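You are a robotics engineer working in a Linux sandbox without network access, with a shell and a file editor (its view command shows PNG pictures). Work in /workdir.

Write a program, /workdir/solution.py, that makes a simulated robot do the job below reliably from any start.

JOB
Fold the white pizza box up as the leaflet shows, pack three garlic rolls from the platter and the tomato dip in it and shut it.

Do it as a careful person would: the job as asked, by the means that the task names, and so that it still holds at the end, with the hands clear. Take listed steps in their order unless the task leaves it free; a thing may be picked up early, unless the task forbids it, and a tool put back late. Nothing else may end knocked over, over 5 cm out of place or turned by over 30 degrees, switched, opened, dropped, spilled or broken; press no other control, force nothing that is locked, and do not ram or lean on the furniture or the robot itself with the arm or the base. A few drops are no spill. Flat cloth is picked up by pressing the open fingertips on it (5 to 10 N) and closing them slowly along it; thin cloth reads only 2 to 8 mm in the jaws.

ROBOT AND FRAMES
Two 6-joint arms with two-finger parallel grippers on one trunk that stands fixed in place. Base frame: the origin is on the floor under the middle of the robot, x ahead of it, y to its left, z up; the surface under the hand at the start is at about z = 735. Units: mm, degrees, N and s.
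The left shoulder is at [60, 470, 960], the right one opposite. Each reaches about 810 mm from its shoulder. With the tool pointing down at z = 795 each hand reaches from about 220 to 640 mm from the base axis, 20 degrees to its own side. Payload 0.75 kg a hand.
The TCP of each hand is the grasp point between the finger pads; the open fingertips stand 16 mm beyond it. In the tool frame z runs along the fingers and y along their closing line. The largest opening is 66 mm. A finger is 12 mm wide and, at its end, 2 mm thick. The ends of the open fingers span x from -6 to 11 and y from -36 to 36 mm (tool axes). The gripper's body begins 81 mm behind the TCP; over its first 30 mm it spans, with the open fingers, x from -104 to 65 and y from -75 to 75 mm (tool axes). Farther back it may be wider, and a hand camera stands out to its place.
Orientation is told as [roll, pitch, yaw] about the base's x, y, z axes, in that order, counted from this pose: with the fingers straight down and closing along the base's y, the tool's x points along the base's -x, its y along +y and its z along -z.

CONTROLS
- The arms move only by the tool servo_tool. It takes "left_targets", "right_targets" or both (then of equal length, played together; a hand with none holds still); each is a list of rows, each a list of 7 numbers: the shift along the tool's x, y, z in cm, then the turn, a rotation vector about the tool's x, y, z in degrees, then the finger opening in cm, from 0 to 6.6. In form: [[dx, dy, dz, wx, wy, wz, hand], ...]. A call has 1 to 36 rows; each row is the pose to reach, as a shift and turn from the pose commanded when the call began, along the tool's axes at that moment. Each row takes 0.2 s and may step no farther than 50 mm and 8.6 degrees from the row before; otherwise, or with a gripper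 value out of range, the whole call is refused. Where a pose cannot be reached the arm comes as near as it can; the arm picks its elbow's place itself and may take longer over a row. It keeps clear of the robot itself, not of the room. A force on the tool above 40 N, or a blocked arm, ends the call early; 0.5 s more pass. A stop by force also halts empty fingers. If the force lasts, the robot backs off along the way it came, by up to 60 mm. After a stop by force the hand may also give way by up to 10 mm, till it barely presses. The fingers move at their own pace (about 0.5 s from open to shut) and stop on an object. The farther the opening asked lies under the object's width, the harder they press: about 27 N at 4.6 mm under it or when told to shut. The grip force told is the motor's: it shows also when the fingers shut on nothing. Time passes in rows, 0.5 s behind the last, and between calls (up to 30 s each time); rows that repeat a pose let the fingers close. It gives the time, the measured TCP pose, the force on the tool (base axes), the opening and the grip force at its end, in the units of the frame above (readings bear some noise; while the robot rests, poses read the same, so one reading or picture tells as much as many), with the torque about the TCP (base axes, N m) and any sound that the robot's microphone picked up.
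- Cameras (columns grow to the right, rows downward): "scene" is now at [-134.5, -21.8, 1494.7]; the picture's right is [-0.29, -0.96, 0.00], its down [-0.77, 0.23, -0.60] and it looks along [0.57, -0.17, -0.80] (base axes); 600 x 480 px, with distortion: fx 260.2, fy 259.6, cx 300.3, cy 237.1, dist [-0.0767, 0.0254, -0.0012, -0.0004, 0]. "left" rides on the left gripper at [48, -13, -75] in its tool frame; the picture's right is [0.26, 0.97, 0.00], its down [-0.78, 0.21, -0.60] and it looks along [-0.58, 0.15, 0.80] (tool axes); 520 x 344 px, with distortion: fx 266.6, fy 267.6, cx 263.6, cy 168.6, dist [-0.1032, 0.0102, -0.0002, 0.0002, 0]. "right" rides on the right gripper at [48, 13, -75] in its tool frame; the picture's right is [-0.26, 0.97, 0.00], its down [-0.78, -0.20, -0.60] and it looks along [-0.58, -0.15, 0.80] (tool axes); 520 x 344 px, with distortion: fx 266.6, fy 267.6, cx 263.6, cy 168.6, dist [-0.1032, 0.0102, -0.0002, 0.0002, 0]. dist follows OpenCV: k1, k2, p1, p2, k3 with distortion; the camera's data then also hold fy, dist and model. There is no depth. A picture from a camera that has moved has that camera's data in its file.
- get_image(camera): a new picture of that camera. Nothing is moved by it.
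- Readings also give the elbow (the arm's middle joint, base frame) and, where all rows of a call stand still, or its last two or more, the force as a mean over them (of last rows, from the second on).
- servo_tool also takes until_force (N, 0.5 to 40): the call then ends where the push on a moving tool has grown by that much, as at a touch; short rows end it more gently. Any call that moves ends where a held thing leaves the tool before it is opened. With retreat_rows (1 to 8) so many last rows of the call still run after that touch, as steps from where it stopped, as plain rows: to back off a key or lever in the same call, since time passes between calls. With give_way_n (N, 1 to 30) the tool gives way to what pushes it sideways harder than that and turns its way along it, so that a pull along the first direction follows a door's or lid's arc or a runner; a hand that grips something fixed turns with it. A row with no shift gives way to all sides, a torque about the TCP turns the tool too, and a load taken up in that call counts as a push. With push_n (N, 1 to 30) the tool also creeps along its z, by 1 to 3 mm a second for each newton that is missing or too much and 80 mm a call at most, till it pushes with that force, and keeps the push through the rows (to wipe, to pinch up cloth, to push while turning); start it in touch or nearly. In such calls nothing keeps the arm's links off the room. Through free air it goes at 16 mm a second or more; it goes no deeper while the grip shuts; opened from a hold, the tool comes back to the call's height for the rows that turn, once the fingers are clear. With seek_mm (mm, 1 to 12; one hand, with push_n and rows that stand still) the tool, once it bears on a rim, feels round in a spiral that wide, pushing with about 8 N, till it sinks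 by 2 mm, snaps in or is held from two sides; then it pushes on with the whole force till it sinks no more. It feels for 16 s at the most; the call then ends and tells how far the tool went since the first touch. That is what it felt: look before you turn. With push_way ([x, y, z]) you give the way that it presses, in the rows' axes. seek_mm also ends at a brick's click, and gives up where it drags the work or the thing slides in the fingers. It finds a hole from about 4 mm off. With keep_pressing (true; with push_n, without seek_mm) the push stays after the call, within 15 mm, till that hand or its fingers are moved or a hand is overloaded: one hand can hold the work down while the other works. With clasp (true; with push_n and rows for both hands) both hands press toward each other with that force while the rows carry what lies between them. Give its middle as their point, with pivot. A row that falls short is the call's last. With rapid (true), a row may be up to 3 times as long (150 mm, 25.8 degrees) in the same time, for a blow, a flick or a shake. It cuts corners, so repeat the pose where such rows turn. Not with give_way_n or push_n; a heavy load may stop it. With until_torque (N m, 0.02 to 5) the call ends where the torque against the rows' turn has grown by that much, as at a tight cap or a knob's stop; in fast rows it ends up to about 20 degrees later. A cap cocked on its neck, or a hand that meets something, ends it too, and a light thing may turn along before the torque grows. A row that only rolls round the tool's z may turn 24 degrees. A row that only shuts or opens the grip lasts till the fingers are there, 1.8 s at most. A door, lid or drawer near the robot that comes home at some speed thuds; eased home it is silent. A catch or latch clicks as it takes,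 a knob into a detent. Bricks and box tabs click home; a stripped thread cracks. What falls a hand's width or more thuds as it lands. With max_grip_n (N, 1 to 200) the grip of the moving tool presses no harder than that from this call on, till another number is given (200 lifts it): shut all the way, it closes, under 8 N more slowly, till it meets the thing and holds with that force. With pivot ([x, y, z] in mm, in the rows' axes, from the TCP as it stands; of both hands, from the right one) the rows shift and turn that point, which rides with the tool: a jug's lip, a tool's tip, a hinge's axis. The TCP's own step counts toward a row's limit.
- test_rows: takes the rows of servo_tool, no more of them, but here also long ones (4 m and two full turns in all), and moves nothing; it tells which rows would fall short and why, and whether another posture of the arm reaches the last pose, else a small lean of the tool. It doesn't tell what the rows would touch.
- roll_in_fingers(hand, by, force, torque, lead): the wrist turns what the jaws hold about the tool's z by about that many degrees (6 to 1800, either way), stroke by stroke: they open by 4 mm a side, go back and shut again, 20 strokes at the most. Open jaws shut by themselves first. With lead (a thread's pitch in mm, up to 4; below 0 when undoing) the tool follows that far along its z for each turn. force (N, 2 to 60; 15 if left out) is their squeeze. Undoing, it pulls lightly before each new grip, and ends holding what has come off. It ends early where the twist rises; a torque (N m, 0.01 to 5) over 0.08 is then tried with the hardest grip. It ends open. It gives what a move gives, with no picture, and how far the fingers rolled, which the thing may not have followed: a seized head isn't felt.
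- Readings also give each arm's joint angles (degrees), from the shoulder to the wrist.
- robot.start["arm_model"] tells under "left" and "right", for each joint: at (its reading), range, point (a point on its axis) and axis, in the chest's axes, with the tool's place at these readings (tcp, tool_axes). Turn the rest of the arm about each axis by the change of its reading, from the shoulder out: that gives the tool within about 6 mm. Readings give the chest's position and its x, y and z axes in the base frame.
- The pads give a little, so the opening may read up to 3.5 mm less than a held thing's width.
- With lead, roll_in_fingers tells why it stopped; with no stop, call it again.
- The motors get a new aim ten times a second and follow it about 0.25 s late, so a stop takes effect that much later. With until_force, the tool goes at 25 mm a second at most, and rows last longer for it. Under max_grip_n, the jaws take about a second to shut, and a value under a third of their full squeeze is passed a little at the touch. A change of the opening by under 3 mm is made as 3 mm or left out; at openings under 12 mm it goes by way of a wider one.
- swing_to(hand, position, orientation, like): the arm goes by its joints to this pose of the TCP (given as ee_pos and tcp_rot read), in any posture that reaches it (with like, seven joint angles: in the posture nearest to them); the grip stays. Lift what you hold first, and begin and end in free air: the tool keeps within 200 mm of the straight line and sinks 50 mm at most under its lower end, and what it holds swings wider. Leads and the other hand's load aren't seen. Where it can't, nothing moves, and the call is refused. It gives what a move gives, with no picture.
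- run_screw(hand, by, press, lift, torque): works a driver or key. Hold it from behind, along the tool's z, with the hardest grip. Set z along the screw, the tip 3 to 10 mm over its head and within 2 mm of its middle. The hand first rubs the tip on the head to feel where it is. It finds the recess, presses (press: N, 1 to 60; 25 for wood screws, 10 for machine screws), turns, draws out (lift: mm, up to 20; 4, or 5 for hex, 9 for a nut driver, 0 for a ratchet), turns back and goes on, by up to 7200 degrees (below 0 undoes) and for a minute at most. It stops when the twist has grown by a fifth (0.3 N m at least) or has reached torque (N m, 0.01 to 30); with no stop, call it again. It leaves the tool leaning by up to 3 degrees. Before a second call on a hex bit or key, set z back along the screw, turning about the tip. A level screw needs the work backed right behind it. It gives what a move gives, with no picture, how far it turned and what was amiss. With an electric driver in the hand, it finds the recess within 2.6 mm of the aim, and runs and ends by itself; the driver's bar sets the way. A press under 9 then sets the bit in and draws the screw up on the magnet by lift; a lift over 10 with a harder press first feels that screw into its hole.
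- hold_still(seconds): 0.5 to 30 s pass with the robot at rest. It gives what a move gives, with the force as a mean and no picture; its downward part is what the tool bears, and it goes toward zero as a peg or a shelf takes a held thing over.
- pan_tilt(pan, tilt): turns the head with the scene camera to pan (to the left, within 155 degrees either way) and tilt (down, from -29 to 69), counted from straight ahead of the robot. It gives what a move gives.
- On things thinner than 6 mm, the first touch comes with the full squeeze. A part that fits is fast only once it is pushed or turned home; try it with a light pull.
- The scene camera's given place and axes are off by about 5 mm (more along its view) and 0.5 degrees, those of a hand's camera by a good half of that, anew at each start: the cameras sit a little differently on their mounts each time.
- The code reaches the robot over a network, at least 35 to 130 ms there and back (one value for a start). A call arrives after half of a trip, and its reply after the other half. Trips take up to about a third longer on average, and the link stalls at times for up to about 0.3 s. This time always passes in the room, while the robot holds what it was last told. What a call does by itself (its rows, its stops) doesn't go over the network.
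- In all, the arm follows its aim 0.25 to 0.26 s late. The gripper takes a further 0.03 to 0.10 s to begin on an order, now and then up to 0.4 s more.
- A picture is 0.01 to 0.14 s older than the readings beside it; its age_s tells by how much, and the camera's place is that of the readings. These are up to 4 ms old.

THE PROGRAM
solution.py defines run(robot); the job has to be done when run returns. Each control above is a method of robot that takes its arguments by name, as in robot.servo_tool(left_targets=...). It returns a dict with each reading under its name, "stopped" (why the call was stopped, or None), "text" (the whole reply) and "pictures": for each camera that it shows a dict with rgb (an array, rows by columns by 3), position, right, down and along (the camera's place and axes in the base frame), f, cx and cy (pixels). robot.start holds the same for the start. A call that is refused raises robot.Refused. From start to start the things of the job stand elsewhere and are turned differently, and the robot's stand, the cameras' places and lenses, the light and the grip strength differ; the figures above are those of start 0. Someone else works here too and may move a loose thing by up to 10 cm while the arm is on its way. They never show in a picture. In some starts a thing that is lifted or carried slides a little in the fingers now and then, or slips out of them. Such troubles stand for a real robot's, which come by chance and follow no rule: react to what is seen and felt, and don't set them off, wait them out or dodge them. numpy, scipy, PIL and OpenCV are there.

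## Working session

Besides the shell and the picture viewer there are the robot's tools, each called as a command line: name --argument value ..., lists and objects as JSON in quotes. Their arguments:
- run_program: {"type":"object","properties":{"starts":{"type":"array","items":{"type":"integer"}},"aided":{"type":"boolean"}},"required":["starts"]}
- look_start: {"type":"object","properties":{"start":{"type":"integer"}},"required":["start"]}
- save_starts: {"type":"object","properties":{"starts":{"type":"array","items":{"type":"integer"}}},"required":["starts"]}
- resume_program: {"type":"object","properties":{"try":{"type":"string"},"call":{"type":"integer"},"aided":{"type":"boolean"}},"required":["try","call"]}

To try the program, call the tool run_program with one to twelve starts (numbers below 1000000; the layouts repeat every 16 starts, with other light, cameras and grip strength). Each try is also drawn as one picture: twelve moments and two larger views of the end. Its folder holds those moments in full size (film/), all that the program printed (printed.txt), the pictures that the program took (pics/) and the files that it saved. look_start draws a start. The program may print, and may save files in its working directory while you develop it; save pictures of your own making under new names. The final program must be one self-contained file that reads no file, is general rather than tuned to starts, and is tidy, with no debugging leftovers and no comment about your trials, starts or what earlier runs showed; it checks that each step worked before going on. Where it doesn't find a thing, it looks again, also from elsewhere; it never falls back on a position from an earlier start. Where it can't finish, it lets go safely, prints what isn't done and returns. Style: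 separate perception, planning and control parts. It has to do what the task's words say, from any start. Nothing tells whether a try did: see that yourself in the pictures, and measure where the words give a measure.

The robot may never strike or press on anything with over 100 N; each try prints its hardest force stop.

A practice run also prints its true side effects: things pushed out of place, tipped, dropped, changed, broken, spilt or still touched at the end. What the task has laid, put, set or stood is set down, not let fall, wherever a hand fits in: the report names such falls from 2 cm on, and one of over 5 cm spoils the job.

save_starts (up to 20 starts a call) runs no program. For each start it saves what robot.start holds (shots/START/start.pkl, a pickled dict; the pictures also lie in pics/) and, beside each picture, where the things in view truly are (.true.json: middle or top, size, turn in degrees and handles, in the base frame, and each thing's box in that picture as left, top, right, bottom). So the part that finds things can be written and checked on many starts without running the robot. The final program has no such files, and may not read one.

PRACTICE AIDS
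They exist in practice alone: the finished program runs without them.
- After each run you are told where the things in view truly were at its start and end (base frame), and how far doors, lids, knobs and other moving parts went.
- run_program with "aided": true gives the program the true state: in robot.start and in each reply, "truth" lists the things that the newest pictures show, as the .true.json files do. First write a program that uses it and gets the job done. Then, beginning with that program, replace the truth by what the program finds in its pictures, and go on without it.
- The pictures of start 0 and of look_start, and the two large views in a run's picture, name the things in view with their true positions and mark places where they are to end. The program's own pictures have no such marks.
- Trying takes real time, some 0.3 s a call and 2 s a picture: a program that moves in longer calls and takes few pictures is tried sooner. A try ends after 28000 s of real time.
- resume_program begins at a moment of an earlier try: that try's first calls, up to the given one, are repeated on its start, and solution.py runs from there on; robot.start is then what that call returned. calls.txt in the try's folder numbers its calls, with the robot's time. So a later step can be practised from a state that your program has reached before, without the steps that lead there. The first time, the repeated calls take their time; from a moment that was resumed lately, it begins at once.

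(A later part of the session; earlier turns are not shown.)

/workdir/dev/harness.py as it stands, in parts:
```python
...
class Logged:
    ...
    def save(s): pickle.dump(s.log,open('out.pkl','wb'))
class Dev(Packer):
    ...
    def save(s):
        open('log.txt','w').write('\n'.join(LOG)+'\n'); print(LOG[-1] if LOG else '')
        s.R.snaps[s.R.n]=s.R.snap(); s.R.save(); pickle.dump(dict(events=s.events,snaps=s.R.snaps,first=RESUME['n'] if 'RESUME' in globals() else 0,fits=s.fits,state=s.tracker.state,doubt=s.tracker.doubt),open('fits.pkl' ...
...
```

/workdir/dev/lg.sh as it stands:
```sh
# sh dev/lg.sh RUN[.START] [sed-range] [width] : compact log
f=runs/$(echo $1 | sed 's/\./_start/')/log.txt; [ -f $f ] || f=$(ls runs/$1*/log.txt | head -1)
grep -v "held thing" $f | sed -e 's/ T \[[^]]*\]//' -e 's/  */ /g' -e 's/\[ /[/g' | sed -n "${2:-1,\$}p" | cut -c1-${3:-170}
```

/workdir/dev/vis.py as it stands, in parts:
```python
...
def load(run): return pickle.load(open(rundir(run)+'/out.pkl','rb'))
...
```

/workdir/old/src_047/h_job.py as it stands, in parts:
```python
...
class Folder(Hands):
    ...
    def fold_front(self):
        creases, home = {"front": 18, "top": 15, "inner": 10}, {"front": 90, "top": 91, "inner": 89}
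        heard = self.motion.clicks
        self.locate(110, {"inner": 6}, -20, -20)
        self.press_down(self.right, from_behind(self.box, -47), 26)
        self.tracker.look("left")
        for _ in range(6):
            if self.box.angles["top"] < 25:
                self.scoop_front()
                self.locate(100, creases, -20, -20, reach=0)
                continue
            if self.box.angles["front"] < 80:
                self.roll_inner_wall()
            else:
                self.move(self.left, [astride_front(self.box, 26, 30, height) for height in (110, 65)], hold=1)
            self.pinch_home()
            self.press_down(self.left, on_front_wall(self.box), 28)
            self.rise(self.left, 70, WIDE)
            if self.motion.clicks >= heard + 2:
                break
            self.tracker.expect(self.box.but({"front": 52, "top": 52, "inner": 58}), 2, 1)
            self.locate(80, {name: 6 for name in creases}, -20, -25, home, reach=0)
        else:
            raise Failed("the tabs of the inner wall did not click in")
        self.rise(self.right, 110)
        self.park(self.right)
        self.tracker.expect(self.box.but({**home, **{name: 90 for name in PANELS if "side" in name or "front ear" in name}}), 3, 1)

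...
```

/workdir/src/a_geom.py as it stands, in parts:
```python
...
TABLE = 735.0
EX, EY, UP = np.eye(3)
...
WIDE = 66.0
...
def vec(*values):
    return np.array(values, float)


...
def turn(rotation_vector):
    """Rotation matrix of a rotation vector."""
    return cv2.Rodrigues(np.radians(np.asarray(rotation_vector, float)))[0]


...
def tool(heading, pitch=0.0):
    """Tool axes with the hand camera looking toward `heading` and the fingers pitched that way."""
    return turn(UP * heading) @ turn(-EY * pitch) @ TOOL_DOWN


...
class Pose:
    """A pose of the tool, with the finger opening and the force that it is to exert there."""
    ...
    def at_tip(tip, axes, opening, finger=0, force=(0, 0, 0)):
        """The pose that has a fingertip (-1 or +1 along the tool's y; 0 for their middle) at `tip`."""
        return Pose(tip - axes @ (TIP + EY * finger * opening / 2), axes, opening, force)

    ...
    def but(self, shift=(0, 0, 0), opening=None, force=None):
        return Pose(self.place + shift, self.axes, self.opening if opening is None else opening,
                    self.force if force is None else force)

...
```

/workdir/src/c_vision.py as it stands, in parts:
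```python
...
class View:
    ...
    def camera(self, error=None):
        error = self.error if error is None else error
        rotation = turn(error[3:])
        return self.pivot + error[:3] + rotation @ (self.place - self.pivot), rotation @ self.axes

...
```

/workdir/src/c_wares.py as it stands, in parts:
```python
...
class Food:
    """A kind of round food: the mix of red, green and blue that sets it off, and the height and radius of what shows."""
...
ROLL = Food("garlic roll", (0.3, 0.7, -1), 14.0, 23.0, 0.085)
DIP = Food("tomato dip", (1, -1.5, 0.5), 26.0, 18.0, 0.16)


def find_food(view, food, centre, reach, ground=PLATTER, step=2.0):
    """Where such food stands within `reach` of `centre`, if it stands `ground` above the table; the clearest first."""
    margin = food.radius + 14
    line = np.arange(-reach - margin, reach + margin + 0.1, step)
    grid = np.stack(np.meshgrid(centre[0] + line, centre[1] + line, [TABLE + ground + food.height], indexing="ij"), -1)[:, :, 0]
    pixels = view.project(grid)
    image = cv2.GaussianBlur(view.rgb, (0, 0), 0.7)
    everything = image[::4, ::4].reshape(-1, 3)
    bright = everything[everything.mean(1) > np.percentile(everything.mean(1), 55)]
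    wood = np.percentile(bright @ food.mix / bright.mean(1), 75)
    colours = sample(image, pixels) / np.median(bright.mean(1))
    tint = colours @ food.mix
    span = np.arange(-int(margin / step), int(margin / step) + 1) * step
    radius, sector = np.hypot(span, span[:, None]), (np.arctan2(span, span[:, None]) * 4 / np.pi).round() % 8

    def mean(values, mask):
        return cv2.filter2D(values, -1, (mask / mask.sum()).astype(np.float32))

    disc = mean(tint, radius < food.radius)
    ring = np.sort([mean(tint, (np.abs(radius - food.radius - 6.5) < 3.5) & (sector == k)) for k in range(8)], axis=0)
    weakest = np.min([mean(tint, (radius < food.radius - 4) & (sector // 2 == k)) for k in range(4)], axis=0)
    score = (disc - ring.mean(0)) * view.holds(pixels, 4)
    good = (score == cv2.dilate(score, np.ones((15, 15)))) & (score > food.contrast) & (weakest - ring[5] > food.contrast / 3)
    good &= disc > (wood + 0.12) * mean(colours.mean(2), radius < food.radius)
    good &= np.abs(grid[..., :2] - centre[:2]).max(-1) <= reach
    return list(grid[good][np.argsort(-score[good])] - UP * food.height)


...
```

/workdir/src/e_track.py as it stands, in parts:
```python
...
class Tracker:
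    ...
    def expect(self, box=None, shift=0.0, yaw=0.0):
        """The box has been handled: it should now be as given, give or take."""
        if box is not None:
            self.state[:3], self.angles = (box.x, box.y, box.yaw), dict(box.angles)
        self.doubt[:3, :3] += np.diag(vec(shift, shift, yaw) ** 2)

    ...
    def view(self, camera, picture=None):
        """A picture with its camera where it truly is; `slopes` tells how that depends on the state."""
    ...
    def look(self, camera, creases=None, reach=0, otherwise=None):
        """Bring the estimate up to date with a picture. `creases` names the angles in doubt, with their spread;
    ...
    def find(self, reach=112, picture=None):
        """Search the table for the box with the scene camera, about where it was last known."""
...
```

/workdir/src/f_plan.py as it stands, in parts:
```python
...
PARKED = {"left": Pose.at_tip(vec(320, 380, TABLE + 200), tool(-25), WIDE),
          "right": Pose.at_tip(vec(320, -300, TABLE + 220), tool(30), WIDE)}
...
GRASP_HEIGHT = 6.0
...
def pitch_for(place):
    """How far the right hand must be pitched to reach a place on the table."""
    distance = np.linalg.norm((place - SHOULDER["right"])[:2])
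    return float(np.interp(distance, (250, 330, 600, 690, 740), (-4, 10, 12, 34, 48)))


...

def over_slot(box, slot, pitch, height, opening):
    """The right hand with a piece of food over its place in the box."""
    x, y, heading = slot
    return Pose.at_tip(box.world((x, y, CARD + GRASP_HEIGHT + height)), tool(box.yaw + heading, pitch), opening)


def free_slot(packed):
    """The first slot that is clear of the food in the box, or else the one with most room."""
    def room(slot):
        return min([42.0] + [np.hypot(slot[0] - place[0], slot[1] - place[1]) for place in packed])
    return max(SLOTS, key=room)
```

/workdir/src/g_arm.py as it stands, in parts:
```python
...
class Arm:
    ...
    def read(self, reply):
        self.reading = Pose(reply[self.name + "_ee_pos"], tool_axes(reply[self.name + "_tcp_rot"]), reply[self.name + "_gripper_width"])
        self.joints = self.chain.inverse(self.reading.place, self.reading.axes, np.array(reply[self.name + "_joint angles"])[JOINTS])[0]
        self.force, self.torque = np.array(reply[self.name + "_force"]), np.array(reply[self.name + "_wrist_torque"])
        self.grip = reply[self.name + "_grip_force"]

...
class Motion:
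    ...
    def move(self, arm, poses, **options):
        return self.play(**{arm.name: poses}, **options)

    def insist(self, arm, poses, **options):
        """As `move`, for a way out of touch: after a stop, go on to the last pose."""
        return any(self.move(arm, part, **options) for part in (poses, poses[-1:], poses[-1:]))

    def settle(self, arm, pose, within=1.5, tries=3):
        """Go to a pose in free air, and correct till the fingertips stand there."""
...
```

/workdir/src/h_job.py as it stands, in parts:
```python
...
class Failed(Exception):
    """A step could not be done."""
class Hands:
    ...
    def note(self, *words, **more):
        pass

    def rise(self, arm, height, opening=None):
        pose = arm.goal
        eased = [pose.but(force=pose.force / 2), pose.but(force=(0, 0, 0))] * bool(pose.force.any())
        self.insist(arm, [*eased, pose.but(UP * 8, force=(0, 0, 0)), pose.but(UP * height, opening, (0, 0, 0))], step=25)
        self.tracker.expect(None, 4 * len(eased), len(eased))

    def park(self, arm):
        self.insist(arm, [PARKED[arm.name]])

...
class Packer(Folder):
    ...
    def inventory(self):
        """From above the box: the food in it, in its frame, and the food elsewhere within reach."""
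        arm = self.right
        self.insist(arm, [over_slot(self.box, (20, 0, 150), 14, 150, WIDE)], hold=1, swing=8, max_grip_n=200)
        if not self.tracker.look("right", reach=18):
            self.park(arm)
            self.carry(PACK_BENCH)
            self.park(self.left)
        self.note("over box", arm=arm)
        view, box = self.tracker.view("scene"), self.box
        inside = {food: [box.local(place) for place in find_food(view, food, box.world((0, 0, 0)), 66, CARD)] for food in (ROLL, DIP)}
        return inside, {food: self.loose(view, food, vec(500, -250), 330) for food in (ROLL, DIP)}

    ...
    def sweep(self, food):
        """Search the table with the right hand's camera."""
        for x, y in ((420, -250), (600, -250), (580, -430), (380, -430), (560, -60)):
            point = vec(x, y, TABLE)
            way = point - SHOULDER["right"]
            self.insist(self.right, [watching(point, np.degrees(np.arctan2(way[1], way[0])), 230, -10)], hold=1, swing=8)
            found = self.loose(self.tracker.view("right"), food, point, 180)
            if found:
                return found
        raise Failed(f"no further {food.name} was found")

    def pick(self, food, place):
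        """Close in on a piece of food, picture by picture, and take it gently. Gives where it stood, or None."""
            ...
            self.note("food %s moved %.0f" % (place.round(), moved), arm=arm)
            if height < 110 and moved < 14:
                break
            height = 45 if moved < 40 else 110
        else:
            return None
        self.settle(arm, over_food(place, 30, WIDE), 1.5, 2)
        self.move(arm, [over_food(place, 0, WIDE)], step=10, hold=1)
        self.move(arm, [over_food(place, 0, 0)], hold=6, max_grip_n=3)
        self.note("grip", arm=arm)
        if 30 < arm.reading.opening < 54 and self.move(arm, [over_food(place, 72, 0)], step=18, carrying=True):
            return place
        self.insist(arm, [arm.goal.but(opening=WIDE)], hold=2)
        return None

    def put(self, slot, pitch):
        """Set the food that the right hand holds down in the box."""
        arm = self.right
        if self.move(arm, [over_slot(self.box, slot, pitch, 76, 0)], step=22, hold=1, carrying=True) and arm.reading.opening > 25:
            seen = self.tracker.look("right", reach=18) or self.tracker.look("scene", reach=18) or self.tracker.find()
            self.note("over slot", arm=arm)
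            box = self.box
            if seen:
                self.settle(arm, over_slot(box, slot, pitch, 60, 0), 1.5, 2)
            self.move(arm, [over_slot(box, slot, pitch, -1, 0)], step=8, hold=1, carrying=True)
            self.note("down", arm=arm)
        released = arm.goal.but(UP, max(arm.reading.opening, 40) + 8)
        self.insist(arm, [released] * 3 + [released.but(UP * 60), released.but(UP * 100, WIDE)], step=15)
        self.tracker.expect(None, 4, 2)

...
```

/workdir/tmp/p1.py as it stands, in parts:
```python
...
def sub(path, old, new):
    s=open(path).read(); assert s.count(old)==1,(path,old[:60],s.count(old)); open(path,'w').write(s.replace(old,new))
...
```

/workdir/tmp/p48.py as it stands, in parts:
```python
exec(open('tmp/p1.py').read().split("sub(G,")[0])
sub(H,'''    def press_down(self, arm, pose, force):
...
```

```bash
cd /workdir; sed -i 's/from_behind(self.box, -47)/from_behind(self.box, -44)/' src/h_job.py; sh dev/lg.sh 044.31 | sed -n '/^## 7/,$p' | cut -c1-140; python3 - <<'E'
import pickle
log=pickle.load(open('/workdir/runs/044_start31/out.pkl','rb'))
for i,e in enumerate(log):
    if i>525:
        d=[t for t in e[2].get('truth',[]) if 'dip' in t['name']]
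        if d and e[0]=='get_image' or e[2].get('stopped'): print(i,e[0],e[1].get('camera'),e[3][:2],e[2].get('stopped'),[{k:v for k,v in t.items() if k in('centre','tilt','size','yaw')} for t in d])
E
grep -l "left the tool" runs/04[2-7]_*/log.txt | wc -l; for d in runs/04[2-7]_*; do grep -H "STOP.*\(carry\|pick\|put\|lift_lid\)" $d/log.txt | cut -c1-170; done
```

```text
## 7 pack the rolls and the dip n=455 t=871
457 877s inspect fit 146 0.70 d(-3,2,1) | (390,206,-1) B=33
460 884s pinch tip [-85 13 23] F [0 1 2] g 2/32 | (389,206,0) B=33
461 890s carried tip [-83 9 23] F [-4 -4 3] g 2/32 | (418,-20,-91) B=33
464 896s inspect fit 155 0.74 d(-1,1,1) | (418,-20,-91) B=33
467 902s over box fit 79 0.59 d(-1,2,1) | (418,-20,-91) B=33
468 902s inside [] outside [3, 1] tip [-397 -109 201] F [1 1 0] g 66/0 | (418,-20,-91) B=33
474 912s over box fit 81 0.61 d(-1,2,1) | (418,-20,-91) B=33
475 912s inside [] outside [3, 1] tip [-398 -110 201] F [0 1 0] g 66/0 | (418,-20,-91) B=33
478 917s food [580. -260. 747.] moved 4 tip [249 166 128] F [-1 0 2] g 66/0 | (418,-20,-91) B=33
480 919s food [575. -259. 747.] moved 5 tip [241 168 63] F [0 0 1] g 66/0 | (418,-20,-91) B=33
483 925s grip tip [236 159 14] F [0 -1 2] g 42/4 | (418,-20,-91) B=33
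486 930s over slot fit 53 0.56 d(-1,2,1) | (418,-20,-91) B=33
489 935s down tip [29 -28 7] F [0 0 2] g 42/4 | (418,-20,-91) B=33
492 939s over box fit 85 0.62 d(-0,2,1) | (416,-21,-92) B=33
493 939s inside [[28.0, -26.0]] outside [2, 1] tip [-397 -115 201] F [0 0 0] g 66/0 | (416,-21,-92) B=33
496 944s food [498. -262. 747.] moved 1 tip [242 88 125] F [1 1 1] g 66/0 | (416,-21,-92) B=33
498 945s food [497. -261. 747.] moved 1 tip [240 89 60] F [-1 1 1] g 66/0 | (416,-21,-92) B=33
502 952s grip tip [237 90 17] F [-1 2 3] g 42/3 | (416,-21,-92) B=33
505 956s over slot fit 35 0.62 d(-0,2,1) | (416,-21,-92) B=33
508 961s down tip [-34 26 8] F [1 -1 2] g 42/3 | (416,-21,-92) B=33
511 965s over box fit 81 0.60 d(-0,2,1) | (416,-21,-92) B=33
512 965s inside [[-28.0, 24.0], [28.0, -26.0]] outside [1, 1] tip [-398 -115 201] F [0 1 0] g 66/0 | (416,-21,-92) B=33
519 975s food [662. -258. 747.] moved 7 tip [230 245 125] F [-1 1 1] g 66/0 | (416,-21,-92) B~33
521 976s food [657. -257. 747.] moved 5 tip [226 252 60] F [-1 0 0] g 66/0 | (416,-21,-92) B~33
525 984s grip tip [226 251 19] F [0 -2 2] g 40/3 | (416,-21,-92) B~33
529 989s over slot fit 140 0.84 d(-0,2,1) | (416,-21,-92) B=33
532 994s down tip [-33 -28 11] F [-1 2 4] g 41/5 | (416,-21,-92) B=33
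535 1000s over box fit 82 0.61 d(-0,2,1) | (416,-21,-92) B=33
536 1000s inside [[-22.0, -28.0], [-28.0, 28.0], [30.0, -24.0]] outside [0, 1] tip [-398 -115 201] F [0 1 -1] g 66/0 | (416,-21,-92) B=33
539 1004s food [416. -262. 747.] moved 0 tip [241 8 126] F [0 1 2] g 66/0 | (416,-21,-92) B=33
541 1006s food [418. -262. 747.] moved 2 tip [241 7 61] F [0 0 1] g 66/0 | (416,-21,-92) B=33
544 1012s grip tip [240 9 16] F [0 0 2] g 41/3 | (416,-21,-92) B=33
550 1021s over box fit 82 0.62 d(-0,2,1) | (416,-21,-92) B=33
551 1021s inside [[-24.0, -30.0], [-28.0, 28.0], [30.0, -24.0]] outside [0, 0] tip [-397 -105 203] F [-1 -1 -1] g 66/0 | (416,-21,-92) B=33
565 1039s FAILED pack the rolls and the dip: no further tomato dip was found tip [-397 -108 216] F [0 0 -2] g 66/0 | (416,-21,-92) F=90 T=95
528 get_image right ['view:644', 'classified:666'] None [{'centre': [418.0, -265.0, 760.0], 'size': [45.0, 45.0, 26.0], 'yaw': 91.0, 'tilt': 0}]
529 get_image scene ['view:644', 'classified:666'] None [{'centre': [418.0, -265.0, 760.0], 'size': [45.0, 45.0, 26.0], 'yaw': 91.0, 'tilt': 0}]
535 get_image right ['view:644', 'classified:666'] None [{'centre': [418.0, -265.0, 760.0], 'size': [45.0, 45.0, 26.0], 'yaw': 91.0, 'tilt': 0}]
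536 get_image scene ['view:644', 'inventory:1726'] None [{'centre': [418.0, -265.0, 760.0], 'size': [45.0, 45.0, 26.0], 'yaw': 91.0, 'tilt': 0}]
539 get_image right ['view:644', 'pick:1755'] None [{'centre': [418.0, -265.0, 760.0], 'size': [45.0, 45.0, 26.0], 'yaw': 91.0, 'tilt': 0}]
541 get_image right ['view:644', 'pick:1755'] None [{'centre': [418.0, -265.0, 760.0], 'size': [45.0, 45.0, 26.0], 'yaw': 91.0, 'tilt': 0}]
546 servo_tool None ['put:1785', 'pack:1815'] stopped in row 2 (right hand): the held thing left the tool; the commanded pose is now the measured one [{'centre': [471.0, -231.0, 760.0], 'size': [45.0, 45.0, 26.0], 'yaw': 173.0, 'tilt': 180}]
550 get_image right ['view:644', 'classified:666'] None [{'centre': [471.0, -231.0, 760.0], 'size': [45.0, 45.0, 26.0], 'yaw': 173.0, 'tilt': 180}]
551 get_image scene ['view:644', 'inventory:1726'] None [{'centre': [471.0, -231.0, 760.0], 'size': [45.0, 45.0, 26.0], 'yaw': 173.0, 'tilt': 180}]
553 get_image right ['view:644', 'sweep:1743'] None [{'centre': [471.0, -231.0, 760.0], 'size': [45.0, 45.0, 26.0], 'yaw': 173.0, 'tilt': 180}]
555 get_image right ['view:644', 'sweep:1743'] None [{'centre': [471.0, -231.0, 760.0], 'size': [45.0, 45.0, 26.0], 'yaw': 173.0, 'tilt': 180}]
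557 get_image right ['view:644', 'sweep:1743'] None [{'centre': [471.0, -231.0, 760.0], 'size': [45.0, 45.0, 26.0], 'yaw': 173.0, 'tilt': 180}]
559 get_image right ['view:644', 'sweep:1743'] None [{'centre': [471.0, -231.0, 760.0], 'size': [45.0, 45.0, 26.0], 'yaw': 173.0, 'tilt': 180}]
561 get_image right ['view:644', 'sweep:1743'] None [{'centre': [471.0, -231.0, 760.0], 'size': [45.0, 45.0, 26.0], 'yaw': 173.0, 'tilt': 180}]
45
runs/044_start31/log.txt:   STOP 546 ['put:1785', 'pack:1815'] row 2 (right hand): the held thing left the tool; the commanded pose 
```

```bash
cd /workdir && python3 - <<'E'
import pickle,numpy as np
from PIL import Image
log=pickle.load(open('/workdir/runs/044_start31/out.pkl','rb'))
def im(n,c): return Image.fromarray(log[n][2]['pictures'][c]['rgb'])
a=[im(536,'scene').crop((260,130,460,262)).resize((520,344),Image.LANCZOS),im(551,'scene').crop((260,130,460,262)).resize((520,344),Image.LANCZOS),im(539,'right').rotate(180),im(541,'right').rotate(180),im(553,'right').rotate(180),im(555,'right').rotate(180)]
a=[np.array(x) for x in a]
Image.fromarray(np.vstack([np.hstack(a[:3]),np.hstack(a[3:])])).save('tmp/a.jpg',quality=90)
E
sed -n 1,52p src/f_plan.py; python3 - <<'E'
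import pickle,numpy as np
st=pickle.load(open('/workdir/shots/0/start.pkl','rb'))
print(st['arm_model']['right']['range'])
E
```

```text
# ----------------------------------------------------------------------------------------------
# Planning: where the box is worked on, and the hands' poses about it
# ----------------------------------------------------------------------------------------------

SHOULDER = {"left": vec(60, 470, 960), "right": vec(60, -470, 960)}
PARKED = {"left": Pose.at_tip(vec(320, 380, TABLE + 200), tool(-25), WIDE),
          "right": Pose.at_tip(vec(320, -300, TABLE + 220), tool(30), WIDE)}

# For each stage, the place and yaw of the box at which the arms reach all that they must.
TRAY_BENCH = (410.0, 185.0, 6.0)
LID_BENCH = (393.0, 315.0, 0.0)
SHUT_BENCH = (385.0, 200.0, 0.0)
PACK_BENCH = (420.0, -20.0, -90.0)

# Places for the food on the floor of the box, with the heading at which the fingers fit in beside it.
SLOTS = ((31, -28, 165), (-31, 28, 152), (-31, -28, 225), (31, 28, 225))
GRASP_HEIGHT = 6.0


def set_after(angle):
    """The angle that a crease keeps after it has been bent this far."""
    return max(0.0, 0.63 * (angle - 18))


def is_at(box, bench, within=12.0):
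    return np.hypot(box.x - bench[0], box.y - bench[1]) < within and abs(box.yaw - bench[2]) < within / 3


def between(start, goal, count):
    """Places of the box on its way to `goal`."""
    return [Box(*(vec(start.x, start.y, start.yaw) * (1 - t) + vec(goal.x, goal.y, goal.yaw) * t), start.angles)
            for t in np.linspace(0, 1, count + 1)[1:]]


def box_under(spots, tips):
    """The place of the flat blank, two spots of which lie under these fingertips."""
    def bearing(pair):
        return np.degrees(np.arctan2(*(pair[0] - pair[1])[1::-1]))
    yaw = bearing(tips) - bearing(spots)
    return Box(*(tips[0] - turn(UP * yaw) @ spots[0])[:2], yaw)


def watching(point, heading, height=150.0, pitch=-15.0):
    """A pose from which the hand camera has `point` in the middle of its picture."""
    axes = tool(heading, pitch)
    along = axes @ vec(-0.62, 0, 0.79)
    camera = point + along * (height + 90) / along[2]
    return Pose(camera - axes @ vec(48, 0, -75), axes, WIDE)


[[-175.0, 175.0], [-104.0, 70.0], [0.0, 0.0], [2.0, 178.0], [-175.0, 175.0], [-105.0, 126.0], [-175.0, 175.0]]
```

View /workdir/tmp/a.jpg

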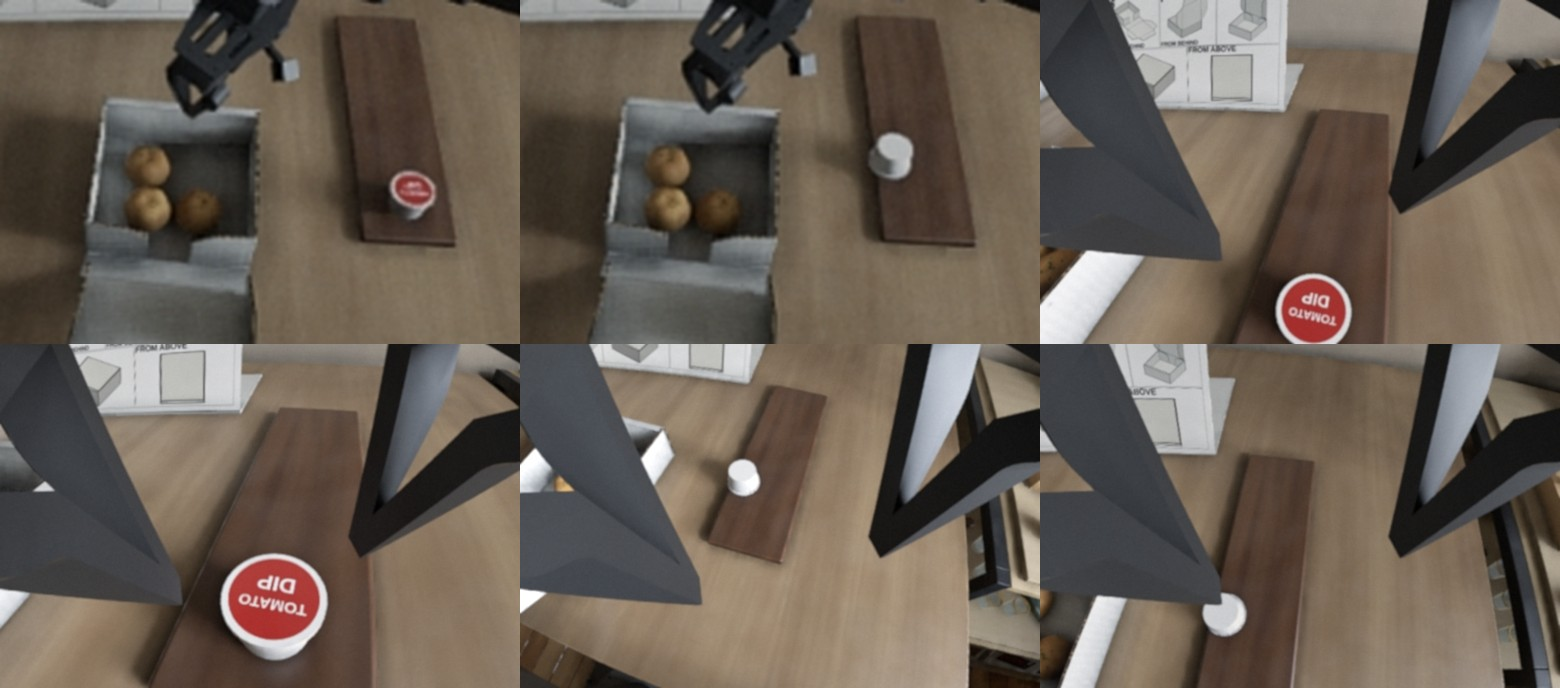

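```bash
cd /workdir && cat > tmp/p51.py <<'E'
exec(open('tmp/p1.py').read().split("sub(G,")[0])
W='/workdir/src/c_wares.py'
sub(W,'''DIP = Food("tomato dip", (1, -1.5, 0.5), 26.0, 18.0, 0.16)
''','''DIP = Food("tomato dip", (1, -1.5, 0.5), 26.0, 18.0, 0.16)
UPTURNED = Food("tomato dip", (-0.6, 0, 1), 20.0, 18.0, 0.25)
LID_RADIUS = 19.0
''')
sub(W,'''bright @ food.mix / bright.mean(1), 75)''','''bright @ food.mix / bright.mean(1), 25 if food is UPTURNED else 75)''')
open(W,'a').write('''

def find_lid(view, facing):
    """The middle of the dip's red lid, which faces that way, from its place and size in a picture; or None."""
    image = cv2.GaussianBlur(view.rgb, (0, 0), 0.7)
    red = (image @ DIP.mix > 0.45 * image.mean(2) + 8).astype(np.uint8)
    outline = max(cv2.findContours(red, cv2.RETR_EXTERNAL, cv2.CHAIN_APPROX_NONE)[0], key=len, default=[])
    if len(outline) < 60:
        return None
    rays = view.rays(outline)
    rim = rays / -(rays @ facing)[:, None]
    middle = (rim.max(0) + rim.min(0)) / 2
    radii = np.linalg.norm(rim - middle, axis=1)
    return view.camera()[0] + middle * LID_RADIUS / radii.mean() if radii.std() < 0.08 * radii.mean() else None
''')
sub(F,'''GRASP_HEIGHT = 6.0
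''','''GRASP_HEIGHT = 6.0
MEETING = vec(430, -40, TABLE + 230)
''')
sub(F,'''def over_slot(box''','''def handing_over(place):
    """The right hand holds the upturned dip, which it took at `place`, out to the left hand, lid first."""
    swung = turn(EX * 90)
    return Pose.at_tip(MEETING + swung @ UP * GRASP_HEIGHT, swung @ tool(0, pitch_for(place)), 0)


def taking_over(lid, gap, opening):
    """The left hand with that dip between its fingers, which close across those of the right hand."""
    return Pose.at_tip(lid + EY * (GRASP_HEIGHT - DIP.height + gap), turn(-EX * 90) @ tool(-90, 8), opening)


def over_slot(box''')
sub(F,'''"""The right hand with a piece of food over its place in the box."""''','''"""A hand with a piece of food over its place in the box."""''')
s=open(H).read()
a=s.index('    def put(self, slot, pitch):'); b=s.index('\n\n# ------',a)
s=s[:a]+'''    def turn_over(self, place):
        """Pass the upturned dip from the right hand to the left, which so gets it upright. Gives whether it has it."""
        left, right, lid = self.left, self.right, MEETING
        held = handing_over(place)
        if not self.move(right, [right.goal.but(UP * 110), held], swing=6, hold=1, carrying=True):
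            return False
        self.note("held out", arm=right)
        for gap in (90, 50):
            self.move(left, [taking_over(lid, gap, WIDE)], hold=1)
            lid = find_lid(self.tracker.view("left"), EY)
            self.note("lid %s" % lid)
            if lid is None or np.linalg.norm(lid - MEETING) > 40:
                break
        else:
            self.settle(left, taking_over(lid, 32, WIDE), 1.5, 2)
            self.move(left, [taking_over(lid, 0, WIDE)], step=8, hold=1)
            self.move(left, [taking_over(lid, 0, 0)], hold=6, max_grip_n=6)
            self.note("taken")
            if 30 < left.reading.opening < 54:
                self.insist(right, [held.but(opening=WIDE)] * 4 + [held.but(-EY * 90, WIDE), PARKED["right"]], step=20)
                return True
        self.insist(left, [left.goal.but(opening=WIDE)] * 4 + [left.goal.but(EY * 90, WIDE), PARKED["left"]], step=20)
        return False

    def put(self, arm, slot, pitch):
        """Set the food that a hand holds down in the box. Gives whether it stayed in the hand till there."""
        down = self.move(arm, [over_slot(self.box, slot, pitch, 76, 0)], step=22, hold=1, carrying=True) and arm.reading.opening > 25
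        if down:
            seen = self.tracker.look(arm.name, reach=18) or self.tracker.look("scene", reach=18) or self.tracker.find()
            self.note("over slot", arm=arm)
            box = self.box
            if seen:
                self.settle(arm, over_slot(box, slot, pitch, 60, 0), 1.5, 2)
            down = self.move(arm, [over_slot(box, slot, pitch, -1, 0)], step=8, hold=1, carrying=True) and arm.reading.opening > 25
            self.note("down", arm=arm)
        released = arm.goal.but(UP, max(arm.reading.opening, 40) + 8)
        self.insist(arm, [released] * 3 + [released.but(UP * 60), released.but(UP * 100, WIDE)], step=15)
        self.tracker.expect(None, 4, 2)
        return down

    def pack(self):
        """Pack piece by piece till all is seen in the box. A dip that has slipped may lie upside down, or on its side."""
        self.park(self.left)
        missed, on_its_side = [], False
        for _ in range(12):
            inside, outside = self.inventory()
            self.note("inside %s outside %s" % ([np.round(p[:2]).tolist() for f in inside for p in inside[f]], [len(outside[f]) for f in outside]))
            lacking = 3 - len(inside[ROLL])
            if lacking <= 0 and (inside[DIP] or on_its_side):
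                self.park(self.right)
                return
            for food in (ROLL,) if lacking > 0 else (DIP, UPTURNED):
                places = [place for place in outside[food] if all(np.linalg.norm(place - other) > 20 for other in missed)] or self.sweep(food)
                if places:
                    break
            else:
                raise Failed(f"no further {food.name} was found")
            guess = max(places[:max(lacking, 1)], key=lambda place: place[0])
            place = self.pick(food, guess)
            x, y, heading = free_slot(inside[ROLL] + inside[DIP])
            if place is None:
                missed.append(guess)
                self.rise(self.right, 90)
            elif food is UPTURNED and self.turn_over(place):
                self.put(self.left, (x, y, heading - 180), 22)
                self.park(self.left)
            else:
                pitch = pitch_for(place)
                on_its_side = self.put(self.right, (x, y, heading), max(pitch - 16, min(pitch + 8, 12))) and food is UPTURNED
        raise Failed("the food could not all be packed")
'''+s[b:]
open(H,'w').write(s)
sub(H,'''                return found
        raise Failed(f"no further {food.name} was found")
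''','''                return found
        return []
''')
sub(H,'''vec(500, -250), 330) for food in (ROLL, DIP)}''','''vec(500, -250), 330) for food in (ROLL, DIP, UPTURNED)}''')
sub(H,'''hold=6, max_grip_n=3)''','''hold=6, max_grip_n=6 if food is UPTURNED else 3)''')
E
python3 tmp/p51.py; grep -n "^EX\|^EY\|EX," src/a_geom.py; sed -n 1,20p src/a_geom.py; cat dev/replay.py | head -50
```

```text
13:EX, EY, UP = np.eye(3)
import re

import cv2
import numpy as np
from scipy.linalg import block_diag
from scipy.spatial.transform import Rotation

# ----------------------------------------------------------------------------------------------
# Geometry (mm and degrees throughout)
# ----------------------------------------------------------------------------------------------

TABLE = 735.0
EX, EY, UP = np.eye(3)
HANDS = ("left", "right")
TOOL_DOWN = np.diag([-1.0, 1.0, -1.0])
WIDE = 66.0
TIP = np.array([3.5, 0, 15.7])


def vec(*values):
# replay.py RUN [-v] [-s n1,n2]: the tracker's events of a run, with the present code
exec(open('dev/vis.py').read())
def marks(v,fit,txt,s=1):
    v.error=fit.error; im=draw(v,None,s,txt); m=cv2.resize(v.robot,im.shape[1::-1],interpolation=0)>0; im[m]=im[m]//2+np.uint8([40,0,60])
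    ch,lift,px,nm,off,resp,w=edge_profiles(fit.box,v,2)
    for p,r,ww in zip(px,resp,w):
        good=r[2:-2].max()>0.4; u=((p+.5)*s-.5)*16
        cv2.circle(im,(int(u[0]),int(u[1])),18,((0,200,0) if good else (255,0,0)) if ww==1 else ((0,120,255) if good else (255,200,0)),-1,cv2.LINE_AA,4)
    return im
def replay(run,show=(),verbose=False):
    log=load(run); F=pickle.load(open(rundir(run)+'/fits.pkl','rb')); old={f[0]:f for f in F['fits']}
    class R:
        def get_image(s,camera): return log[s.i][2]
    r=R(); M=Motion(r,log[0][2]); T=Tracker(r,M.arms); take=T.take; last=[]; ims=[]; at=0; truth=true_box(log[0][2].get('truth')); rows=[]
    def t2(view,fit): last[:]=[view,fit]; return take(view,fit)
    T.take=t2
    for name,a,k,i,j,n in F['events']:
        for l in log[at:j]: truth=true_box(l[2].get('truth'),truth)
        for l in log[at:i]:
            if 'left_ee_pos' in l[2]:
                M.take({'stopped':None,'text':'',**l[2]})
        at=j; r.i=i
        for h,arm in M.arms.items():
            arm.goal=arm.pose.but(opening=F['snaps'][max(n-1,0)]['arms'][h][1][2])
        if name=='expect':
            b=T.box; T.expect(Box(*(a[0] or (b.x,b.y,b.yaw)),{**b.angles,**a[1]}),*a[2:]); continue
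        if name=='see_fingers': T.see_fingers(a[0],log[0][2]['pictures'][a[0]]); continue
        t0=time.time()
        if name=='find': ok=T.find(168,log[0][2]['pictures']['scene']) if i==j else T.find()
        else:
            if n<20 and run.startswith('042'): a,k=a[:2],dict(reach=48)
            ok=T.look(*a,**k)
        b=T.box; v,f=last; o=old.get(n)
        line='%3d %s %s fit %d %.2f%s (was %d %.2f) d(%.0f,%.0f,%.0f)'%(n,name,a[0] if a and name=='look' else '',f.count,f.share,'' if ok else ' REJECTED',o[8],o[9],b.x-truth.x,b.y-truth.y,b.yaw-truth.yaw)
        bad=[' !%s=%.0f/%.0f'%(ABBR[q],b.angles[q],w) for q,w in truth.angles.items() if q in truth.fresh and abs(w-b.angles[q])>5 and not (q in('top','inner') and truth.angles['front']>80)]
        rows.append((f.share,o[9],time.time()-t0,len(bad),ok))
        if verbose or f.share<0.7 or bad: print(line+''.join(bad))
        if n in show: ims.append(marks(v,f,'%s %d %d %.2f'%(run,n,f.count,f.share)))
    rows=np.array(rows); print(run,'looks',len(rows),'share %.2f was %.2f'%tuple(rows[:,:2].mean(0)),'time %.0f'%rows[:,2].sum(),'bad angles',rows[:,3].sum(),'rejected',(1-rows[:,4]).sum())
    return ims
if __name__=='__main__':
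    show=eval(sys.argv[sys.argv.index('-s')+1]+',') if '-s' in sys.argv else ()
    ims=replay(sys.argv[1],show,'-v' in sys.argv)
    if ims: sheet(ims,3,'tmp/%s.jpg'%sys.argv[1])
```

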